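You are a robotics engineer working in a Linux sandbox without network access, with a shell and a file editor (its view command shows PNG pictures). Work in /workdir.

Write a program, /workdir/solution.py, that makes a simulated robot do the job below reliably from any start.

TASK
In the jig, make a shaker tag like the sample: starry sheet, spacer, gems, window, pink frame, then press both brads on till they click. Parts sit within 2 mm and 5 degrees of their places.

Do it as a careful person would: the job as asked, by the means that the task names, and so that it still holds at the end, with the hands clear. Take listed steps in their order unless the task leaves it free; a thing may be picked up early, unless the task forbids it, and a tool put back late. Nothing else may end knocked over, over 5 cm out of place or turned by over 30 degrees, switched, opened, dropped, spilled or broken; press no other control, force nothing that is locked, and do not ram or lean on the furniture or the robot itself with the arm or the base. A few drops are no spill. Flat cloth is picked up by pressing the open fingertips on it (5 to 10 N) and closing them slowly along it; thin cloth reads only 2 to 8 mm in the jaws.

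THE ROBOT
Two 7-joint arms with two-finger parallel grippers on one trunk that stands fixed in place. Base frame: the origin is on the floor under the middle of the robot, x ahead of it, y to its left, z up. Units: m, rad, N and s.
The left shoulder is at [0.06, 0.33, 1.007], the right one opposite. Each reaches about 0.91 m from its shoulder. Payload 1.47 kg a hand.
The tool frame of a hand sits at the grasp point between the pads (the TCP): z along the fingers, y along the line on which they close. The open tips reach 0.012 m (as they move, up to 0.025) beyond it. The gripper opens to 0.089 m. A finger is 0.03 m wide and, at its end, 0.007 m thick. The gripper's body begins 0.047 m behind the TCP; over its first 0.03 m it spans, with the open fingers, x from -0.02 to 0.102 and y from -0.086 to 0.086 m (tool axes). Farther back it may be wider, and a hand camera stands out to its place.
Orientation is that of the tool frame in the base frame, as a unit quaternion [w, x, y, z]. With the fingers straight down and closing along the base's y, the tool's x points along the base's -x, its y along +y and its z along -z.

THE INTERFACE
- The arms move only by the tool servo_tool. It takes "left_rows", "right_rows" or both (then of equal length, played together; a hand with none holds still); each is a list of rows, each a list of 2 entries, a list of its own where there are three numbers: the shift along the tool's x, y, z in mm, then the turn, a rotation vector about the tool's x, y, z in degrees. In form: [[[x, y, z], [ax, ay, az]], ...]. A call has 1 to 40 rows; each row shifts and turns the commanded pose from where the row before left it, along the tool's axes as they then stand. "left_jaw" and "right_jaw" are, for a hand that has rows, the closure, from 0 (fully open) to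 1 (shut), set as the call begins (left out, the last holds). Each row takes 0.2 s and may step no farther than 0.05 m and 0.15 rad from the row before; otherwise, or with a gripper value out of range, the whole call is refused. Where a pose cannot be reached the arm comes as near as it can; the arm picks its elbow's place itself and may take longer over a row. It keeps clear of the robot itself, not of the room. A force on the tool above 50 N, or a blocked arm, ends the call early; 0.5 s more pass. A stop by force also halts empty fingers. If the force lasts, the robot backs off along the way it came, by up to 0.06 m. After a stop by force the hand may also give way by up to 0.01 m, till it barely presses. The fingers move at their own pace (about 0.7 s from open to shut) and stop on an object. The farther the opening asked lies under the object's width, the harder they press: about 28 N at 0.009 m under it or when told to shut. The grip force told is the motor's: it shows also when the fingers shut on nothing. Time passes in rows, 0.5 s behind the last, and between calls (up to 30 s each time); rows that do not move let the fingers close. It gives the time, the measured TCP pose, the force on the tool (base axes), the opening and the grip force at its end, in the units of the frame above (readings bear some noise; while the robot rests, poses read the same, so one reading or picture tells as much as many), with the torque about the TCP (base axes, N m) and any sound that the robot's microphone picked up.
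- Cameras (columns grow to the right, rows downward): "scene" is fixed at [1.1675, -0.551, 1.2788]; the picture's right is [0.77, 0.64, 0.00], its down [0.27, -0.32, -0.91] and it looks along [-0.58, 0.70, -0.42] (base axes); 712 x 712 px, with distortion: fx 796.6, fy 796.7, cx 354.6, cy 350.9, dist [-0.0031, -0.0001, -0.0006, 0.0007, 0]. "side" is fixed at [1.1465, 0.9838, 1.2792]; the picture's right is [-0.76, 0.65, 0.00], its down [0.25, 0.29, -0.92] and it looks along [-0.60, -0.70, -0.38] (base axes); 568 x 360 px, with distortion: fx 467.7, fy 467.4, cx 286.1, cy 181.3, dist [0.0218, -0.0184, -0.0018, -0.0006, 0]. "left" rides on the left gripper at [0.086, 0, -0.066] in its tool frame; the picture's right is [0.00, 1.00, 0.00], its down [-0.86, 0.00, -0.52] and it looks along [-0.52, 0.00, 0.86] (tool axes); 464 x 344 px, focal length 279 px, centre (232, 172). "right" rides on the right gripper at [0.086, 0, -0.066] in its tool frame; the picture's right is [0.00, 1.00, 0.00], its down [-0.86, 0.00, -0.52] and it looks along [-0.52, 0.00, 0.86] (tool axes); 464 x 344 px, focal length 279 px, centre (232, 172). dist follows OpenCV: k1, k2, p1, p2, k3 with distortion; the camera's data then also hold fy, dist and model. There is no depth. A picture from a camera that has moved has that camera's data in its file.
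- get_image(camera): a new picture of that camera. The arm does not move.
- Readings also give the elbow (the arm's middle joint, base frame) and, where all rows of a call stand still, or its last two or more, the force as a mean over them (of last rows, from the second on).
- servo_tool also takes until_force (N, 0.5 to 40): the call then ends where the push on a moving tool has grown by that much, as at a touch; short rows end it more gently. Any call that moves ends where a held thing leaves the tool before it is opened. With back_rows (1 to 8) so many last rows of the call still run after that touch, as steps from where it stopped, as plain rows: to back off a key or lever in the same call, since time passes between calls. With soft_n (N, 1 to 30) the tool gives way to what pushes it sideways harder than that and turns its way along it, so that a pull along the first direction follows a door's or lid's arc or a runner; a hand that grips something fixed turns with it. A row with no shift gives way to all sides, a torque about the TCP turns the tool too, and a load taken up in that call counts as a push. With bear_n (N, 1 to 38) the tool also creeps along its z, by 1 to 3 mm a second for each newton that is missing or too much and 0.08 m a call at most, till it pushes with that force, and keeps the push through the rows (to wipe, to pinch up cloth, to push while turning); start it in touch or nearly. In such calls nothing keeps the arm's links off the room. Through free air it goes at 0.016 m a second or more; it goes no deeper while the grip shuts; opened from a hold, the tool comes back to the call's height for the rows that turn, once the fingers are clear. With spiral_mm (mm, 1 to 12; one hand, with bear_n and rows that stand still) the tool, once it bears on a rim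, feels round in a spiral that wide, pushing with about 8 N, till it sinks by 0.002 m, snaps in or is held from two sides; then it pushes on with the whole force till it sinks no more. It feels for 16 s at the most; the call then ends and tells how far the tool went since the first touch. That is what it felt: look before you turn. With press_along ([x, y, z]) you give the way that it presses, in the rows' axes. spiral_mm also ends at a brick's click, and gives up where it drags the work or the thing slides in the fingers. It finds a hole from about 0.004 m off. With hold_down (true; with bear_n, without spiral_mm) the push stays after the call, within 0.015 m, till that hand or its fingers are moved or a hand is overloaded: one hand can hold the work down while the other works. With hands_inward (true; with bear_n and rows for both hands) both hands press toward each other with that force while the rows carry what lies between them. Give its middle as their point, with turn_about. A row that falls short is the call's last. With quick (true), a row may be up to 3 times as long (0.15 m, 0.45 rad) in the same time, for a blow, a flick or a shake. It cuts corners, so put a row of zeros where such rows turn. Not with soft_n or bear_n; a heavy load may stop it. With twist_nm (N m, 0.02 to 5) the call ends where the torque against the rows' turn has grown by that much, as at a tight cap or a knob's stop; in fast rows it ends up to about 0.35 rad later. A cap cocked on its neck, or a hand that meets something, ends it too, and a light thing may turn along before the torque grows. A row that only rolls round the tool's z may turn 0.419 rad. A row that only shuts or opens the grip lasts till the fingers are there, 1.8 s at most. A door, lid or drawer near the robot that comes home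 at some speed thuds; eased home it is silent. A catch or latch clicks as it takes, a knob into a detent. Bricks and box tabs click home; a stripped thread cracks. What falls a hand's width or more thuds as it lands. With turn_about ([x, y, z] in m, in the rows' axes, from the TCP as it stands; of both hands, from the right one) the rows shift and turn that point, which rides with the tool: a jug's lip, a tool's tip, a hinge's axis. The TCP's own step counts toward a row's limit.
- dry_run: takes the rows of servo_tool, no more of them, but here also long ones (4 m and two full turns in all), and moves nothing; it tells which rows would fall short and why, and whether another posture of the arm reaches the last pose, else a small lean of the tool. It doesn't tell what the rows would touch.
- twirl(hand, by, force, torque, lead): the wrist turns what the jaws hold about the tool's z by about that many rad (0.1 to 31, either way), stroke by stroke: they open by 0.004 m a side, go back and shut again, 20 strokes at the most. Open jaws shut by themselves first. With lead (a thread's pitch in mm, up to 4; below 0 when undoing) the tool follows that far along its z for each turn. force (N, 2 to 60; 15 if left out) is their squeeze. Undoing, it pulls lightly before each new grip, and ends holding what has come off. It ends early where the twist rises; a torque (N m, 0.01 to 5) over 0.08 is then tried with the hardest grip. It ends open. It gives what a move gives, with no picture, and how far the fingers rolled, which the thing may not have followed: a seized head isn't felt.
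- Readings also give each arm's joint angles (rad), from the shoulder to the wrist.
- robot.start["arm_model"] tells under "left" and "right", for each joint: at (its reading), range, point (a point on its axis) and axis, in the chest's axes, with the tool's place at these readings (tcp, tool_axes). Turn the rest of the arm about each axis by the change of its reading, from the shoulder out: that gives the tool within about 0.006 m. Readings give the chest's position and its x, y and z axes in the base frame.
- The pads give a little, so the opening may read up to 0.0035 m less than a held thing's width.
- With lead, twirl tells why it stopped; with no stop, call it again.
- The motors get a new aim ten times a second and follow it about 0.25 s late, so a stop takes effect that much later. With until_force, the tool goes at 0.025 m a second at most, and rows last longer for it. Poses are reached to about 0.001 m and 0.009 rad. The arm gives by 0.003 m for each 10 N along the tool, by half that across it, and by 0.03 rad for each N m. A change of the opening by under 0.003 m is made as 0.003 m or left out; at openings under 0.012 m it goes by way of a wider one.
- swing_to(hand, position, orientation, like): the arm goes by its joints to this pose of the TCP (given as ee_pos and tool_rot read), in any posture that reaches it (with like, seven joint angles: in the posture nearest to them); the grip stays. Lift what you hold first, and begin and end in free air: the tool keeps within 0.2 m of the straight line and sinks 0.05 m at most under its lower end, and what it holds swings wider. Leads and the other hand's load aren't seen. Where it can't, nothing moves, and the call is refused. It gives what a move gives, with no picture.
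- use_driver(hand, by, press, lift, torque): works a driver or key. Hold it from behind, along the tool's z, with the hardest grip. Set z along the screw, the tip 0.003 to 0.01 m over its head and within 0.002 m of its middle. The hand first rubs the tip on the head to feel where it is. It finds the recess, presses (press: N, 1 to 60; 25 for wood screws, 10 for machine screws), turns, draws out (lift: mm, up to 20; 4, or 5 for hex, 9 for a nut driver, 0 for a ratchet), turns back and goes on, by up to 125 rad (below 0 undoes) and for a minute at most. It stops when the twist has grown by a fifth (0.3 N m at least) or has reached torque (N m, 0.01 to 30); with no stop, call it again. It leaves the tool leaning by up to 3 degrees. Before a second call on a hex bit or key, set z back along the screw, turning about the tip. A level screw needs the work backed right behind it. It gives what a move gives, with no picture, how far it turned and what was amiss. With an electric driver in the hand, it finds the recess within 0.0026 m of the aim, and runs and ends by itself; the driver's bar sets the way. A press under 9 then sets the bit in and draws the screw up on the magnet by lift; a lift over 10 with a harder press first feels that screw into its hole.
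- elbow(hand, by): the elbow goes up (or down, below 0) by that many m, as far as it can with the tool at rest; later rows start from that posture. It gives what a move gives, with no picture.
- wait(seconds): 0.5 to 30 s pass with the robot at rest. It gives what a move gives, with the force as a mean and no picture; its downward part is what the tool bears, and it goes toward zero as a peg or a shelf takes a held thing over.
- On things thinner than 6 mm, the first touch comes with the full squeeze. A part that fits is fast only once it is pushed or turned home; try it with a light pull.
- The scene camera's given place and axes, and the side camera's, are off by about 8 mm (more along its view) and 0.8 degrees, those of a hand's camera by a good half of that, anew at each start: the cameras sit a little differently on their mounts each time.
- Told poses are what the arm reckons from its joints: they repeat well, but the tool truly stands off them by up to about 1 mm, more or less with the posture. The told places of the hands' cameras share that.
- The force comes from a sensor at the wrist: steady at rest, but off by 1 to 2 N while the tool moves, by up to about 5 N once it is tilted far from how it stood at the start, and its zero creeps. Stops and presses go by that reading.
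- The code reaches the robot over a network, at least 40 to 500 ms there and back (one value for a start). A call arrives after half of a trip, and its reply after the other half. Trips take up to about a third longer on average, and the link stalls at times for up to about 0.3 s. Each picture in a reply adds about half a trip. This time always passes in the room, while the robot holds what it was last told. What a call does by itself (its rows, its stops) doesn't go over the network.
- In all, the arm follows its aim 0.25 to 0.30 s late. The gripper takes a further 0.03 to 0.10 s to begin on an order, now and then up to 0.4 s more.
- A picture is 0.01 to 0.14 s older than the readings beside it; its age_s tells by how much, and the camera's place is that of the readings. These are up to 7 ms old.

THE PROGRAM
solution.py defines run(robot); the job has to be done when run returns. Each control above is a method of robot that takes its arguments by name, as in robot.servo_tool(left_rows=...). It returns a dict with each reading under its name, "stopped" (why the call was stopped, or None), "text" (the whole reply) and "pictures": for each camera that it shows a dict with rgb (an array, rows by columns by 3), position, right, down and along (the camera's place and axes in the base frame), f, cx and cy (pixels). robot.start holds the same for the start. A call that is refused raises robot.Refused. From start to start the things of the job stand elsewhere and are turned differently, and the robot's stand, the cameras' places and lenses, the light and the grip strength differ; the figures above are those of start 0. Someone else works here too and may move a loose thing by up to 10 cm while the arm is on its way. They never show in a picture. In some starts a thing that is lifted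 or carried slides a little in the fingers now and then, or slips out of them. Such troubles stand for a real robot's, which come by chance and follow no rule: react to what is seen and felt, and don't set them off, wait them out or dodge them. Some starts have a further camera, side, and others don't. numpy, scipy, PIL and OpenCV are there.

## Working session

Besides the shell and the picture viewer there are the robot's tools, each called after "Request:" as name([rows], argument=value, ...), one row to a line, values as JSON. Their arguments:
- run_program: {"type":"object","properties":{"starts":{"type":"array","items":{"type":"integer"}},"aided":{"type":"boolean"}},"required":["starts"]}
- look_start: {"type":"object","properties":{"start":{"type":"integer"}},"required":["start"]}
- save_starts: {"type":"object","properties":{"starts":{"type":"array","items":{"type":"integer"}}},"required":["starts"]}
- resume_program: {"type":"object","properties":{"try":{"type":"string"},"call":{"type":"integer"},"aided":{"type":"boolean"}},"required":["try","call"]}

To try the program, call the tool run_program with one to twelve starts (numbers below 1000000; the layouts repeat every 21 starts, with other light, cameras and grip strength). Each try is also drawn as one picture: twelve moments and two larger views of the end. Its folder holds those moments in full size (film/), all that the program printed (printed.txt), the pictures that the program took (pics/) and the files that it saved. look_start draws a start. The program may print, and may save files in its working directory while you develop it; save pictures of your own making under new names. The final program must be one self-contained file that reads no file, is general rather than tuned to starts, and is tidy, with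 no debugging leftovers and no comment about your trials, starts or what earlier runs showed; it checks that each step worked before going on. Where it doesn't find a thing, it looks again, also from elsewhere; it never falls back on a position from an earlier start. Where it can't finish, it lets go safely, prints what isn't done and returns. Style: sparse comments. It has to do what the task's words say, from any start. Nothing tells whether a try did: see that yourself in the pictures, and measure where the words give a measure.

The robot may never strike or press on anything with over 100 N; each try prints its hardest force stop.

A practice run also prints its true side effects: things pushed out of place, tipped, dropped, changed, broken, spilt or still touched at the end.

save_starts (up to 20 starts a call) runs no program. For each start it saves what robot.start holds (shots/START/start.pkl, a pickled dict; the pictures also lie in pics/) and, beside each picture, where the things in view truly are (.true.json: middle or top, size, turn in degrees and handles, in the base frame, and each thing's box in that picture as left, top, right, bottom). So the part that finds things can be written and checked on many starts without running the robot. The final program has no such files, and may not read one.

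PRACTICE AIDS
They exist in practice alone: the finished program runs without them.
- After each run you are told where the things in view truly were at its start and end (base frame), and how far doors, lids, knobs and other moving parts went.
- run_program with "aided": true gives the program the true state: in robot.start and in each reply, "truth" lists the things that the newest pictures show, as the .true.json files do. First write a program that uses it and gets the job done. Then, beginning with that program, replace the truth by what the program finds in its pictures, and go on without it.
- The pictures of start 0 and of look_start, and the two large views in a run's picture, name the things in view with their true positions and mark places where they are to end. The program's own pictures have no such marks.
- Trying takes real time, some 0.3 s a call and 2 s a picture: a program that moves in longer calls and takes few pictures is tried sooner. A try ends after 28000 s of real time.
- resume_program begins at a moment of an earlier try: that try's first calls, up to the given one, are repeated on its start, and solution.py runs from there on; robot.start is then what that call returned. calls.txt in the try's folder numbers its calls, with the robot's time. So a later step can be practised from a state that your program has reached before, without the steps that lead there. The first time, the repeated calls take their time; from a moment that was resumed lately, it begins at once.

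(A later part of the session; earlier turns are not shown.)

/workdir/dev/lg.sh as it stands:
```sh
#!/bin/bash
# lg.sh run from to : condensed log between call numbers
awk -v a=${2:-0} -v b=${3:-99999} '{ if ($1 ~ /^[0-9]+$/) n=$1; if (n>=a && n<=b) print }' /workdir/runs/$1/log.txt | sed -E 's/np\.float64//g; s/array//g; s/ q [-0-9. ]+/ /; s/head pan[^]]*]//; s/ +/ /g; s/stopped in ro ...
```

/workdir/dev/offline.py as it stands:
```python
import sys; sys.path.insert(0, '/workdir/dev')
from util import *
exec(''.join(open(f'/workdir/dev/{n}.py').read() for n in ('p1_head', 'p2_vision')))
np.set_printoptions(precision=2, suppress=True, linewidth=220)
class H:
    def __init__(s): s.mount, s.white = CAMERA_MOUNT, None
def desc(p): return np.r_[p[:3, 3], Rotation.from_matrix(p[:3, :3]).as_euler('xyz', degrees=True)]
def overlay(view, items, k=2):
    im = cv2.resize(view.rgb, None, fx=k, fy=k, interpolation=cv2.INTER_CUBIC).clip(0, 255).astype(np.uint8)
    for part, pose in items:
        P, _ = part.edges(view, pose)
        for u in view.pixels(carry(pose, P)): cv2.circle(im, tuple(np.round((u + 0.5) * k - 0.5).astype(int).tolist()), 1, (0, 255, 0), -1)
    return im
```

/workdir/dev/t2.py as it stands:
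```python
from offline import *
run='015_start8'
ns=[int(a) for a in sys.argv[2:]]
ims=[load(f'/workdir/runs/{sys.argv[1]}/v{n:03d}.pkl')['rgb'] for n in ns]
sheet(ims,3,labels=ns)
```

```bash
cd /workdir/dev; python summ.py 018 1 6 7 9 10 12 | sed -E 's/ flF-[0-9.]+//' | cut -c1-330; ./lg.sh 018_start5 48 80 | grep '>>'
```

```text
== 018_start1
 call 639.4 70.5 770.4 0.1 e1.00 calr 640.0 70.0 770.5 -0.1 e1.00 S
57 starry r L10 g(-0.0 -0.7 0.1 0.1 s0.72) d9.1 dn(0.6 0.6 1.4) R(0.3 0.5 -0.8 s0.77)
86 spacer l L10 g(0.6 0.1 -0.1 0.1 s0.60) d8.1 dn(0.0 -0.4 -0.7) R(0.1 0.2 -0.1 s0.96)
122 red ge l L0 flT-0.13 g(0.1 0.1 -0.3 -0.0 s0.83) dn(-0.1 0.2 7.9) R(0.2 1.8 0.0 s0.71)
154 gold g l L0 flT-1.53 g(-0.1 -0.2 -0.3 0.0 s0.83) dn(0.1 -0.1 8.6) R(0.3 -0.7 0.0 s0.85)
183 green  l L0 flT-0.45 g(0.3 0.2 -0.5 -0.1 s0.89) dn(-0.1 0.3 7.8) R(0.2 -0.8 0.0 s0.75)
212 window r L10 g(0.8 0.1 -0.2 0.2 s0.60) d7.9 dn(-0.2 0.4 3.1) R(-0.3 0.4 -0.5 s0.81)
240 pink f l L10 g(-0.1 -0.2 -0.4 0.1 s0.54) d6.4 dn(0.1 -0.4 2.6) R(-0.1 -0.1 -0.3 s0.96)
271 brad r r L15 flT-0.15 g(-0.0 0.5 -0.5 -0.1 s0.78) d4.8 dn(-0.1 0.5 1.2) R(-0.2 0.3 1.0 s0.52)
296 PRESS left 0 t0.3 b15:-0.0 b25:-0.1 [snap@307] b32:-1.4
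318 brad r r L0 flT0.25 g(-0.9 0.6 -0.6 0.1 s0.85) d5.0 dn(0.6 0.3 1.0) R(-0.1 -0.3 1.0 s0.51)
340 PRESS left 0 t0.1 b15:-0.2 [snap@350] b25:-1.2 !352 Done: the tag is assembled and both brads clicked.
== 018_start10
 call 688.8 71.1 770.6 -0.1 e1.00 calr 690.3 71.3 770.8 -0.1 e1.00 S
57 starry r L13 g(0.5 -0.1 0.3 -0.1 s0.75) d8.0 dn(0.2 -0.3 2.8) R(0.1 0.1 -0.1 s0.74)
92 spacer l L10 g(0.5 0.5 -0.2 0.0 s0.71) d7.7 dn(-0.5 -0.6 -0.4) R(-0.5 -0.1 0.0 s0.94)
125 red ge l L3 flT0.23 g(-0.5 0.1 -0.3 0.1 s0.94) dn(0.6 0.1 9.4) R(0.8 -0.5 0.0 s0.76)
154 gold g l L0 flT-0.52 g(0.2 0.3 -0.2 0.1 s0.94) dn(0.5 0.1 8.9) R(0.2 -0.7 0.0 s0.85)
186 green  l L0 flT-0.15 g(-0.1 0.3 -0.2 0.1 s0.95) dn(-0.2 -0.8 8.7) dn(-0.0 0.1 8.2) R(0.4 0.6 0.0 s0.73)
219 window r L13 g(-0.2 0.8 0.3 0.3 s0.75) d8.9 dn(-0.1 -0.0 2.1) R(0.1 0.1 -0.0 s0.82)
247 pink f l L10 g(-0.0 0.0 -0.4 -0.2 s0.54) d6.8 dn(-0.5 -0.2 2.2) R(-0.5 -0.2 -0.2 s0.98)
287 brad r r L27 flT-0.87 g(-0.6 -0.1 -0.1 -0.0 s0.91) d4.3 dn(-0.6 -0.3 1.7) R(-0.1 -0.8 1.0 s0.60)
309 PRESS left 10 t-0.1 b15:-0.4 b25:-0.8 [snap@320] b32:-2.1 [out of reach@321] [out of reach@322] [out of reach@323]
331 brad r r L0 flT-0.86 h339(-0.8 -0.2 0.0 s0.62) g(-0.3 -0.1 -0.2 0.1 s0.59) d4.0 dn(0.8 0.2 2.0) R(-0.4 -0.3 1.0 s0.58)
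353 PRESS left 0 t0.1 [snap@362] b15:-1.2 !364 Done: the tag is assembled and both brads clicked.
== 018_start12
 call 738.7 70.7 770.9 0.1 e1.00 calr 738.2 72.0 770.0 0.1 e1.00 S
57 starry r L25 g(-0.3 -0.1 0.0 -0.1 s0.69) h74(0.1 -0.1 1.2 -0.5 1.3 0.2 s0.38) d8.1 dn(0.0 -0.1 3.5) R(0.2 0.3 -0.1 s0.73)
86 spacer l L10 g(-0.5 0.7 -0.3 -0.5 s0.55) d7.9 dn(-0.2 -0.5 -0.8) R(-0.1 -0.5 -0.2 s0.97)
143 red ge l L15 flT0.44 g(0.2 -0.1 -0.2 0.1 s0.87) dn(0.0 -0.1 10.7) R(0.2 0.9 0.0 s0.70)
172 gold g l L6 flT1.11 g(-0.7 -1.3 -0.4 0.5 s0.85) dn(0.5 0.2 9.4) R(0.8 0.9 0.0 s0.82)
201 green  l L0 flT-0.48 g(-0.1 0.1 -0.4 -0.1 s0.82) dn(0.0 -0.1 8.8) R(0.1 0.2 0.0 s0.75)
230 window l L19 g(0.2 0.1 0.0 -0.0 s0.75) h244(0.1 0.2 0.0 -1.7 0.1 -0.0 s0.72) d8.3 dn(-0.1 -0.3 2.6) R(-0.3 -0.5 -0.0 s1.00)
264 pink f l L10 g(-0.6 -0.2 -0.3 0.1 s0.52) d7.3 dn(0.0 -0.2 1.7) R(0.4 -0.0 -0.3 s0.99)
295 brad r r L36 flT-0.28 g(-0.7 -0.9 -0.1 0.1 s0.76) d4.5 dn(0.7 0.2 1.5) R(0.2 0.7 1.0 s0.50)
317 PRESS left 20 t-0.2 b15:-0.6 [snap@327] b25:-1.6
338 brad r r L9 flT-1.0 h346(-1.2 0.0 -0.0 s0.63) g(0.2 0.7 0.1 0.1 s0.73) d4.2 dn(0.5 0.3 1.8) R(-0.3 0.2 1.0 s0.62)
366 PRESS left 0 t-0.3 [snap@375] b15:-1.5 !377 Done: the tag is assembled and both brads clicked.
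== 018_start6
 calr 638.5 -29.3 769.4 0.0 e1.00 call 638.3 -29.8 770.3 0.1 e1.00 S
57 starry r L10 g(-0.0 0.0 0.2 -0.1 s0.63) d8.4 dn(1.1 0.1 2.5) R(1.0 -0.2 0.4 s0.79)
86 spacer l L10 g(0.8 0.1 0.1 -0.0 s0.65) d7.8 dn(-0.7 -0.5 -0.3) R(-0.8 -0.5 0.1 s0.95)
227 red ge r L0 flT0.14 g(0.1 -0.3 0.0 0.1 s0.66) dn(-0.1 -0.6 8.5) R(-0.3 -0.6 0.0 s0.70)
259 gold g l L0 flT0.06 h267(1.0 0.1 0.0 s0.43) g(-0.4 0.2 0.3 0.1 s0.88) dn(0.4 0.7 8.4) dn(0.4 -0.3 8.4) R(-1.1 -0.5 0.0 s0.85)
295 green  l L0 flT-0.24 g(-0.2 -0.2 0.3 0.1 s0.78) dn(0.6 -0.4 8.7) R(0.3 -0.4 0.0 s0.79)
324 window r L10 h332(0.2 -0.0 -2.7 0.5 2.2 0.4 s0.69) g(0.0 0.1 0.1 0.2 s0.65) d9.1 dn(0.5 -0.2 1.9) R(0.2 -0.4 -0.0 s0.85)
352 pink f l L10 h363(-0.0 -0.1 -4.2 -0.3 3.8 -0.3 s0.75) g(0.1 -0.5 0.2 0.2 s0.57) d8.5 dn(0.6 -0.2 0.5) R(0.8 -0.2 -0.1 s0.98)
392 brad r r L3 flT0.55 g(1.3 -0.6 -0.1 -0.1 s0.84) d4.3 dn(0.2 -0.3 1.7) R(-0.8 -0.4 1.0 s0.49)
420 PRESS right 8 t0.4 [snap@426] b15:-0.7
434 brad r r L0 flT-0.22 g(-1.0 0.0 -0.1 -0.1 s0.81) d4.2 dn(0.4 0.5 1.9) R(-1.0 -0.3 1.0 s0.60)
456 PRESS right 0 t0.5 [snap@462] b15:-1.0 !464 Done: the tag is assembled and both brads clicked.
== 018_start7
 call 740.6 70.7 770.5 0.0 e1.00 calr 741.5 69.3 770.5 -0.2 e1.00 S
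63 starry r L28 [left the@69] !69 PICK FAILED
79 starry r L28 g(-0.1 -0.2 0.2 -0.2 s0.68) d7.9 dn(0.3 0.6 2.2) R(0.0 0.3 0.7 s0.60)
111 spacer l L10 g(-0.3 -0.0 0.0 0.1 s0.55) d8.5 dn(1.2 -0.1 -0.7) R(0.6 0.0 -0.2 s0.96)
140 red ge l L15 flT0.07 g(0.7 0.1 -0.0 0.0 s0.91) dn(0.3 -0.2 10.7) R(1.0 -0.5 0.0 s0.78)
172 gold g l L6 flT-1.14 g(0.2 -0.0 -0.2 -0.1 s0.92) dn(0.6 0.1 9.9) R(0.8 0.3 0.0 s0.90)
204 green  l L0 flT-0.57 g(-0.8 -0.7 -0.1 0.2 s0.79) dn(-0.2 -0.2 8.6) R(0.0 0.1 0.0 s0.81)
239 window l L16 g(-0.3 -0.5 -0.2 0.0 s0.76) d7.4 dn(-0.4 0.2 3.6) R(-0.3 0.1 -0.2 s0.99)
267 pink f l L10 g(-0.1 0.2 -0.0 -0.2 s0.49) d6.6 dn(-0.5 -0.0 2.4) R(-0.5 -0.0 -0.3 s0.98)
313 brad r r L39 flT0.12 g(-1.0 -0.5 0.1 0.1 s0.68) d3.7 dn(0.1 0.2 2.3) R(0.1 0.8 1.0 s0.43)
335 PRESS left 22 t-0.0 b15:-0.2 [snap@345] b25:-2.0
362 brad r r L9 flT0.19 g(1.1 0.7 -0.1 -0.1 s0.77) d3.7 dn(-0.5 -0.0 2.3) R(-0.7 0.0 1.0 s0.61)
384 PRESS left 0 t0.2 b15:-0.4 [snap@394] b25:-1.3 !396 Done: the tag is assembled and both brads clicked.
== 018_start9
 call 690.9 120.0 771.9 0.2 e1.00 calr 688.6 119.1 770.3 -0.1 e1.00 S
54 starry l L16 g(0.1 -0.3 -0.1 -0.1 s0.74) d8.9 dn(-0.3 0.2 2.1) R(-0.4 -0.2 -0.3 s0.84)
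80 spacer l L10 g(-0.1 0.1 -0.0 0.0 s0.55) d8.9 dn(-0.5 0.0 -0.2) R(-0.4 0.0 0.4 s0.94)
113 red ge l L0 flT-0.72 g(-0.3 -0.0 -0.1 -0.1 s0.86) dn(0.7 -0.4 8.4) dn(-0.1 0.1 8.2) R(0.2 0.8 0.0 s0.77)
146 gold g l L0 flT-0.95 g(0.4 -0.1 -0.1 -0.0 s0.82) dn(-0.4 0.3 7.5) R(0.6 0.8 0.0 s0.92)
181 green  l L0 flT-0.36 g(-0.3 -0.2 -0.1 -0.2 s0.78) dn(0.3 0.1 8.3) R(-0.2 0.0 0.0 s0.82)
207 window l L10 h218(0.1 -0.1 -3.9 1.2 3.5 -0.1 s0.79) g(0.0 -0.2 -0.3 -0.0 s0.73) d8.7 dn(1.1 -0.5 2.3) R(0.7 -0.3 -0.1 s0.99)
232 pink f l L10 g(0.9 -0.2 0.1 0.2 s0.55) d6.8 dn(-0.1 0.1 2.2) R(-0.3 -0.0 -0.1 s0.98)
260 brad l l L15 flT-1.63 h271(1.0 0.0 0.0 s0.60) g(-0.5 0.3 -0.3 -0.0 s0.75) d2.7 dn(-0.1 0.3 3.3) R(-0.7 0.2 1.0 s0.52)
282 PRESS left 8 t0.4 [snap@288] b15:-1.2
299 brad r r L6 flT-0.54 g(-0.5 -0.6 0.1 -0.1 s0.70) d3.7 dn(0.3 0.2 2.3) R(-1.2 -0.6 1.0 s0.59)
321 PRESS left 0 t-0.0 b15:-0.3 [snap@331] b25:-1.3 !333 Done: the tag is assembled and both brads clicked.
 >> sample [881.81 114.22 846.82 -0.44 -29.79 1.86] [0.28 0. 0. 0. 0.27 0. 0. 0. 0.12]
 >> spot starry sheet 0.68 [ 717.67 -108.64 772.94 0.89 0.03 16.15]
 >> spot starry sheet 0.0 None
 >> spot spacer 0.11 [ 594.83 -310.85 791.31 0.73 -6.22 -137.33]
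 >> spot spacer 0.94 [720.9 482.45 784.37 0.14 -0.53 -19.03]
 >> spot window 0.79 [692.74 -22.18 774.34 -1.12 0.34 16.29]
 >> spot window 0.33 [692.7 -18.36 781.38 -4.2 1.12 15.12]
 >> spot pink frame 0.0 None
 >> spot pink frame 0.67 [692.24 397.58 774.9 0.28 -0.39 -18.81]
 >> spot starry sheet 0.68 [ 717.67 -108.64 772.94 0.89 0.03 16.15]
 >> spot starry sheet 0.0 None
 >> spot starry sheet 0.5 [ 734.38 -103.66 773.58 0.96 -0.26 16.06]
 >> spot starry sheet 0.8 [ 717.47 -108.88 773.57 -0.04 -0.44 16.08]
 >> spot starry sheet 0.5 [ 735.51 -103.52 773.47 2.58 0.04 16.04]
 >> spot starry sheet 0.4 [749.71 -99.31 773.68 -0.02 -0.29 16.2 ]
 >> spot starry sheet 0.67 [ 717.93 -108.95 773.15 -0.43 -0.2 16.01]
 >> spot starry sheet 0.44 [ 734.33 -103.8 773.62 0.93 -0.41 16.1 ]
 >> spot starry sheet 0.0 None
```

```bash
cd /workdir/dev && ./lg.sh 018_start5 48 72 | grep -v "wait" | grep -vE "spot (spacer|window|pink)" | cut -c1-140; python t2.py 018_start5 $(ls ../runs/018_start5/v*.pkl | sed 's/.*v0*//;s/.pkl//' | awk '$1>50' | head -6)
```

```text
48 swing l t71 811.2 182.7 929.9 F [0.1, 0.2, -0.6] o88.7 g0 
49 servo l t73 811.9 181.3 930.4 F [0.2, 0.2, -0.7] o88.7 g0 {'jaw': 0.0}
51 IMG left
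 >> sample [881.81 114.22 846.82 -0.44 -29.79 1.86] [0.28 0. 0. 0. 0.27 0. 0. 0. 0.12]
 >> spot starry sheet 0.68 [ 717.67 -108.64 772.94 0.89 0.03 16.15]
 >> spot starry sheet 0.0 None
 >> spot starry sheet 0.68 [ 717.67 -108.64 772.94 0.89 0.03 16.15]
 >> spot starry sheet 0.0 None
52 servo l t78 811.9 181.5 930.7 F [0.3, 0.2, -0.5] o88.7 g0 
53 swing l t81 519.9 520.7 980.7 F [0.0, 0.5, 0.3] o88.7 g0 
54 swing r t84 715.3 -110.2 894.5 F [-1.0, -2.1, 0.7] o88.7 g0 
55 servo r t86 715.5 -108.2 828.2 F [-1.1, -1.8, 1.1] o70.0 g0 {'jaw': 0.21}
57 IMG right
 >> spot starry sheet 0.5 [ 734.38 -103.66 773.58 0.96 -0.26 16.06]
58 servo r t90 680.2 -109.3 908.5 F [-1.3, -1.8, 0.6] o88.7 g0 {'jaw': 0.0}
60 IMG right
 >> spot starry sheet 0.8 [ 717.47 -108.88 773.57 -0.04 -0.44 16.08]
61 servo r t94 714.5 -110.3 829.9 F [-1.3, -2.2, 0.9] o70.0 g0 {'jaw': 0.21}
63 IMG right
 >> spot starry sheet 0.5 [ 735.51 -103.52 773.47 2.58 0.04 16.04]
64 servo r t97 733.5 -103.7 828.0 F [-1.5, -2.3, 0.3] o70.0 g0 {'jaw': 0.21}
66 IMG right
 >> spot starry sheet 0.4 [749.71 -99.31 773.68 -0.02 -0.29 16.2 ]
67 servo r t102 685.6 -127.8 967.9 F [-0.8, -2.6, 0.9] o88.7 g0 {'jaw': 0.0}
69 IMG right
 >> spot starry sheet 0.67 [ 717.93 -108.95 773.15 -0.43 -0.2 16.01]
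70 servo r t106 716.2 -109.2 828.7 F [-1.3, -2.7, 0.9] o70.0 g0 {'jaw': 0.21}
72 IMG right
 >> spot starry sheet 0.44 [ 734.33 -103.8 773.62 0.93 -0.41 16.1 ]
```

View /workdir/view/a.png

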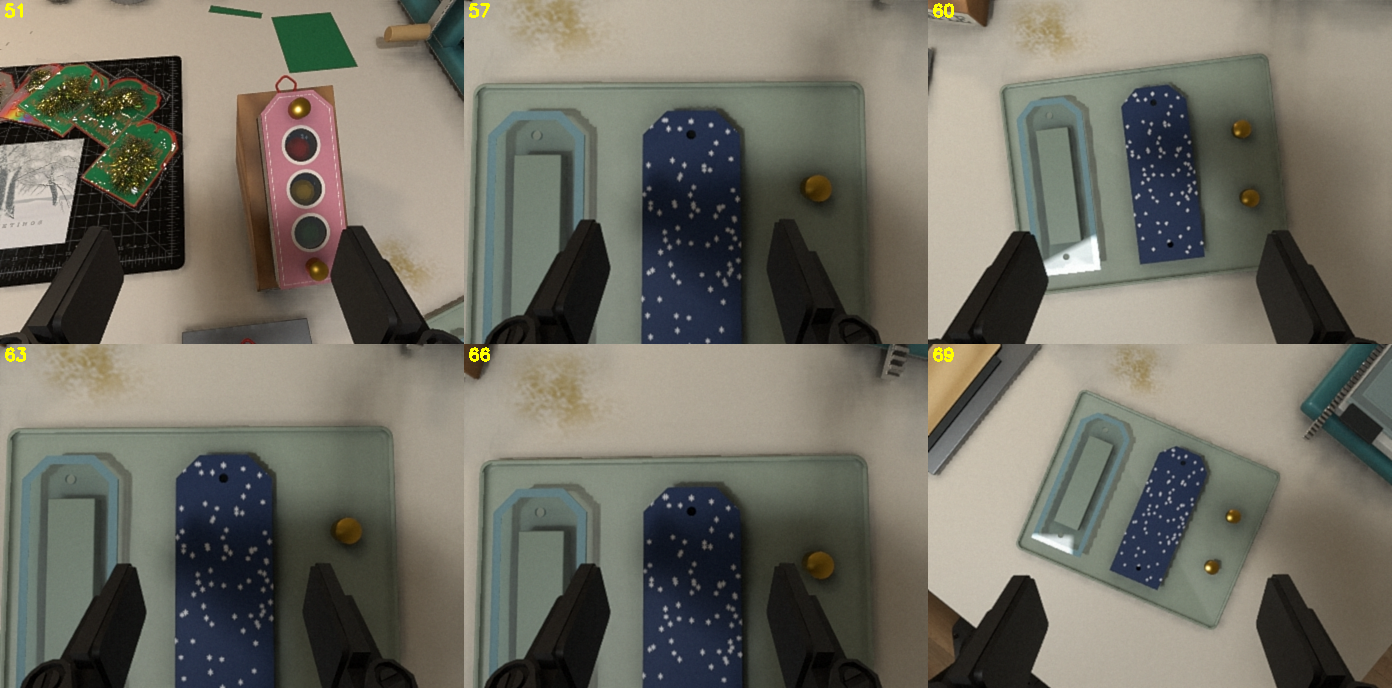

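```bash
cd /workdir/dev && ./lg.sh 018_start6 104 227 | grep -E ">>" | grep -v "\[\]" | cut -c1-150 | head -24; echo; ./lg.sh 018_start12 104 143 | grep -E ">>" | cut -c1-150; ./lg.sh 018_start1 138 148
```

```text
 >> depth [0. 0.] 7.8
 >> down [-0.67 -0.49 -0.31 -0.06 0.16 0.02]
 >> RESULT spacer [-0.81 -0.45 0.1 -0.1 -0.08 0.02] 0.95 True
 >> spot red gem [(([561.42, 86.15, 763.33]), 0.58)]
 >> spot red gem [(([560.5 , 84.63, 763.33]), 0.27)]
 >> spot red gem [(([583.49, 105.73, 763.33]), 0.43)]
 >> spot red gem [(([584.66, 105.07, 763.33]), 0.34), (([584.41, 105. , 763.33]), 0.34)]
 >> spot red gem [(([583.33, 104.99, 763.33]), 0.41)]
 >> spot red gem [(([584.39, 105.49, 763.33]), 0.35), (([584.29, 105.52, 763.33]), 0.34)]
 >> spot red gem [(([584.78, 105.92, 763.33]), 0.51), (([584.8 , 105.41, 763.33]), 0.5)]
 >> triangulated [584.16 105.31 762.35] 0.19
 >> spot red gem [(([584.54, 105.38, 762.35]), 0.34), (([584.61, 105.58, 762.35]), 0.34)]
 >> spot red gem [(([584.34, 105.85, 763.33]), 0.58)]
 >> spot red gem [(([584.52, 105.71, 763.33]), 0.36), (([584.55, 105.81, 763.33]), 0.35)]
 >> spot red gem [(([584.26, 105.09, 763.33]), 0.69)]
 >> spot red gem [(([584.66, 105.33, 763.33]), 0.35), (([584.65, 105.33, 763.33]), 0.35)]
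 >> spot red gem [(([584.92, 105.65, 763.33]), 0.51), (([584.99, 105.86, 763.33]), 0.51)]
 >> triangulated [584.48 105.37 762.57] 0.15
 >> spot red gem [(([584.75, 105.67, 762.57]), 0.34), (([584.72, 105.7 , 762.57]), 0.34)]
 >> spot red gem [(([584.01, 105.09, 763.33]), 0.65)]
 >> spot red gem [(([584.66, 105.3 , 763.33]), 0.33), (([584.42, 105.32, 763.33]), 0.32)]
 >> spot red gem [(([584.77, 105.78, 763.33]), 0.53), (([584.62, 105.75, 763.33]), 0.53)]
 >> triangulated [584.23 105.42 762.6 ] 0.23
 >> spot red gem [(([584.42, 105.71, 762.6 ]), 0.34), (([584.46, 105.67, 762.6 ]), 0.33)]

 >> depth [0. 0.] 7.9
 >> down [-0.23 -0.48 -0.81 0.04 0.01 -0.06]
 >> RESULT spacer [-0.11 -0.5 -0.22 -0.08 -0.24 -0.01] 0.97 True
 >> spot red gem []
 >> spot red gem []
 >> spot red gem []
 >> spot red gem []
 >> spot red gem []
 >> spot red gem []
 >> spot red gem [(([614.14, 240.48, 763.03]), 0.3)]
 >> spot red gem [(([612.75, 240.61, 763.03]), 0.43), (([612.68, 240.61, 763.03]), 0.42)]
 >> spot red gem [(([612.7 , 241.1 , 763.03]), 0.5), (([612.8 , 241.07, 763.03]), 0.5)]
 >> triangulated [612.79 240.84 763.11] 0.32
 >> PUT red gem left [612.79 240.84 763.11 0. 0. -9.17] lean 15
139 IMG left
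 >> hold change [ 0.36 0.36 -0. -0. 0. -0. ] 0.54
 >> align [ 0.8 0.25 -0.06 -0.06 -0.1 0.01]
140 servo l t225 674.6 70.0 811.7 F [0.5, -0.1, 0.0] o20.0 g22 
142 IMG left
 >> hold change [ 0.12 0. -0. 0. -0. -0. ] 0.56
 >> align [-0.17 -0.49 0.02 -0.05 -0.11 0.03]
143 servo l t229 675.2 70.6 808.7 F [0.6, -0.1, 0.3] o20.0 g22 {'until_force': 2.5} row 8 : FORCE
 >> down [-0.07 0.23 7.93 0.05 0.48 -0.04]
144 servo l t231 675.1 70.6 808.6 F [0.2, -0.1, -0.2] o26.8 g0 {'jaw': 0.7}
145 servo l t232 674.5 71.0 839.1 F [0.4, -0.1, -0.2] o26.8 g0 
146 servo l t235 632.0 77.2 823.5 F [0.7, -0.7, -0.3] o88.7 g0 {'jaw': 0.0}
148 IMG left
 >> RESULT red gem [ 0.25 1.79 0. 0. 0. -0. ] 0.71 True
 >> spot gold gem [(([823.66, 10.22, 763.53]), 0.46)]
 >> spot gold gem [(([694.38, 180.99, 763.53]), 0.59)]
```

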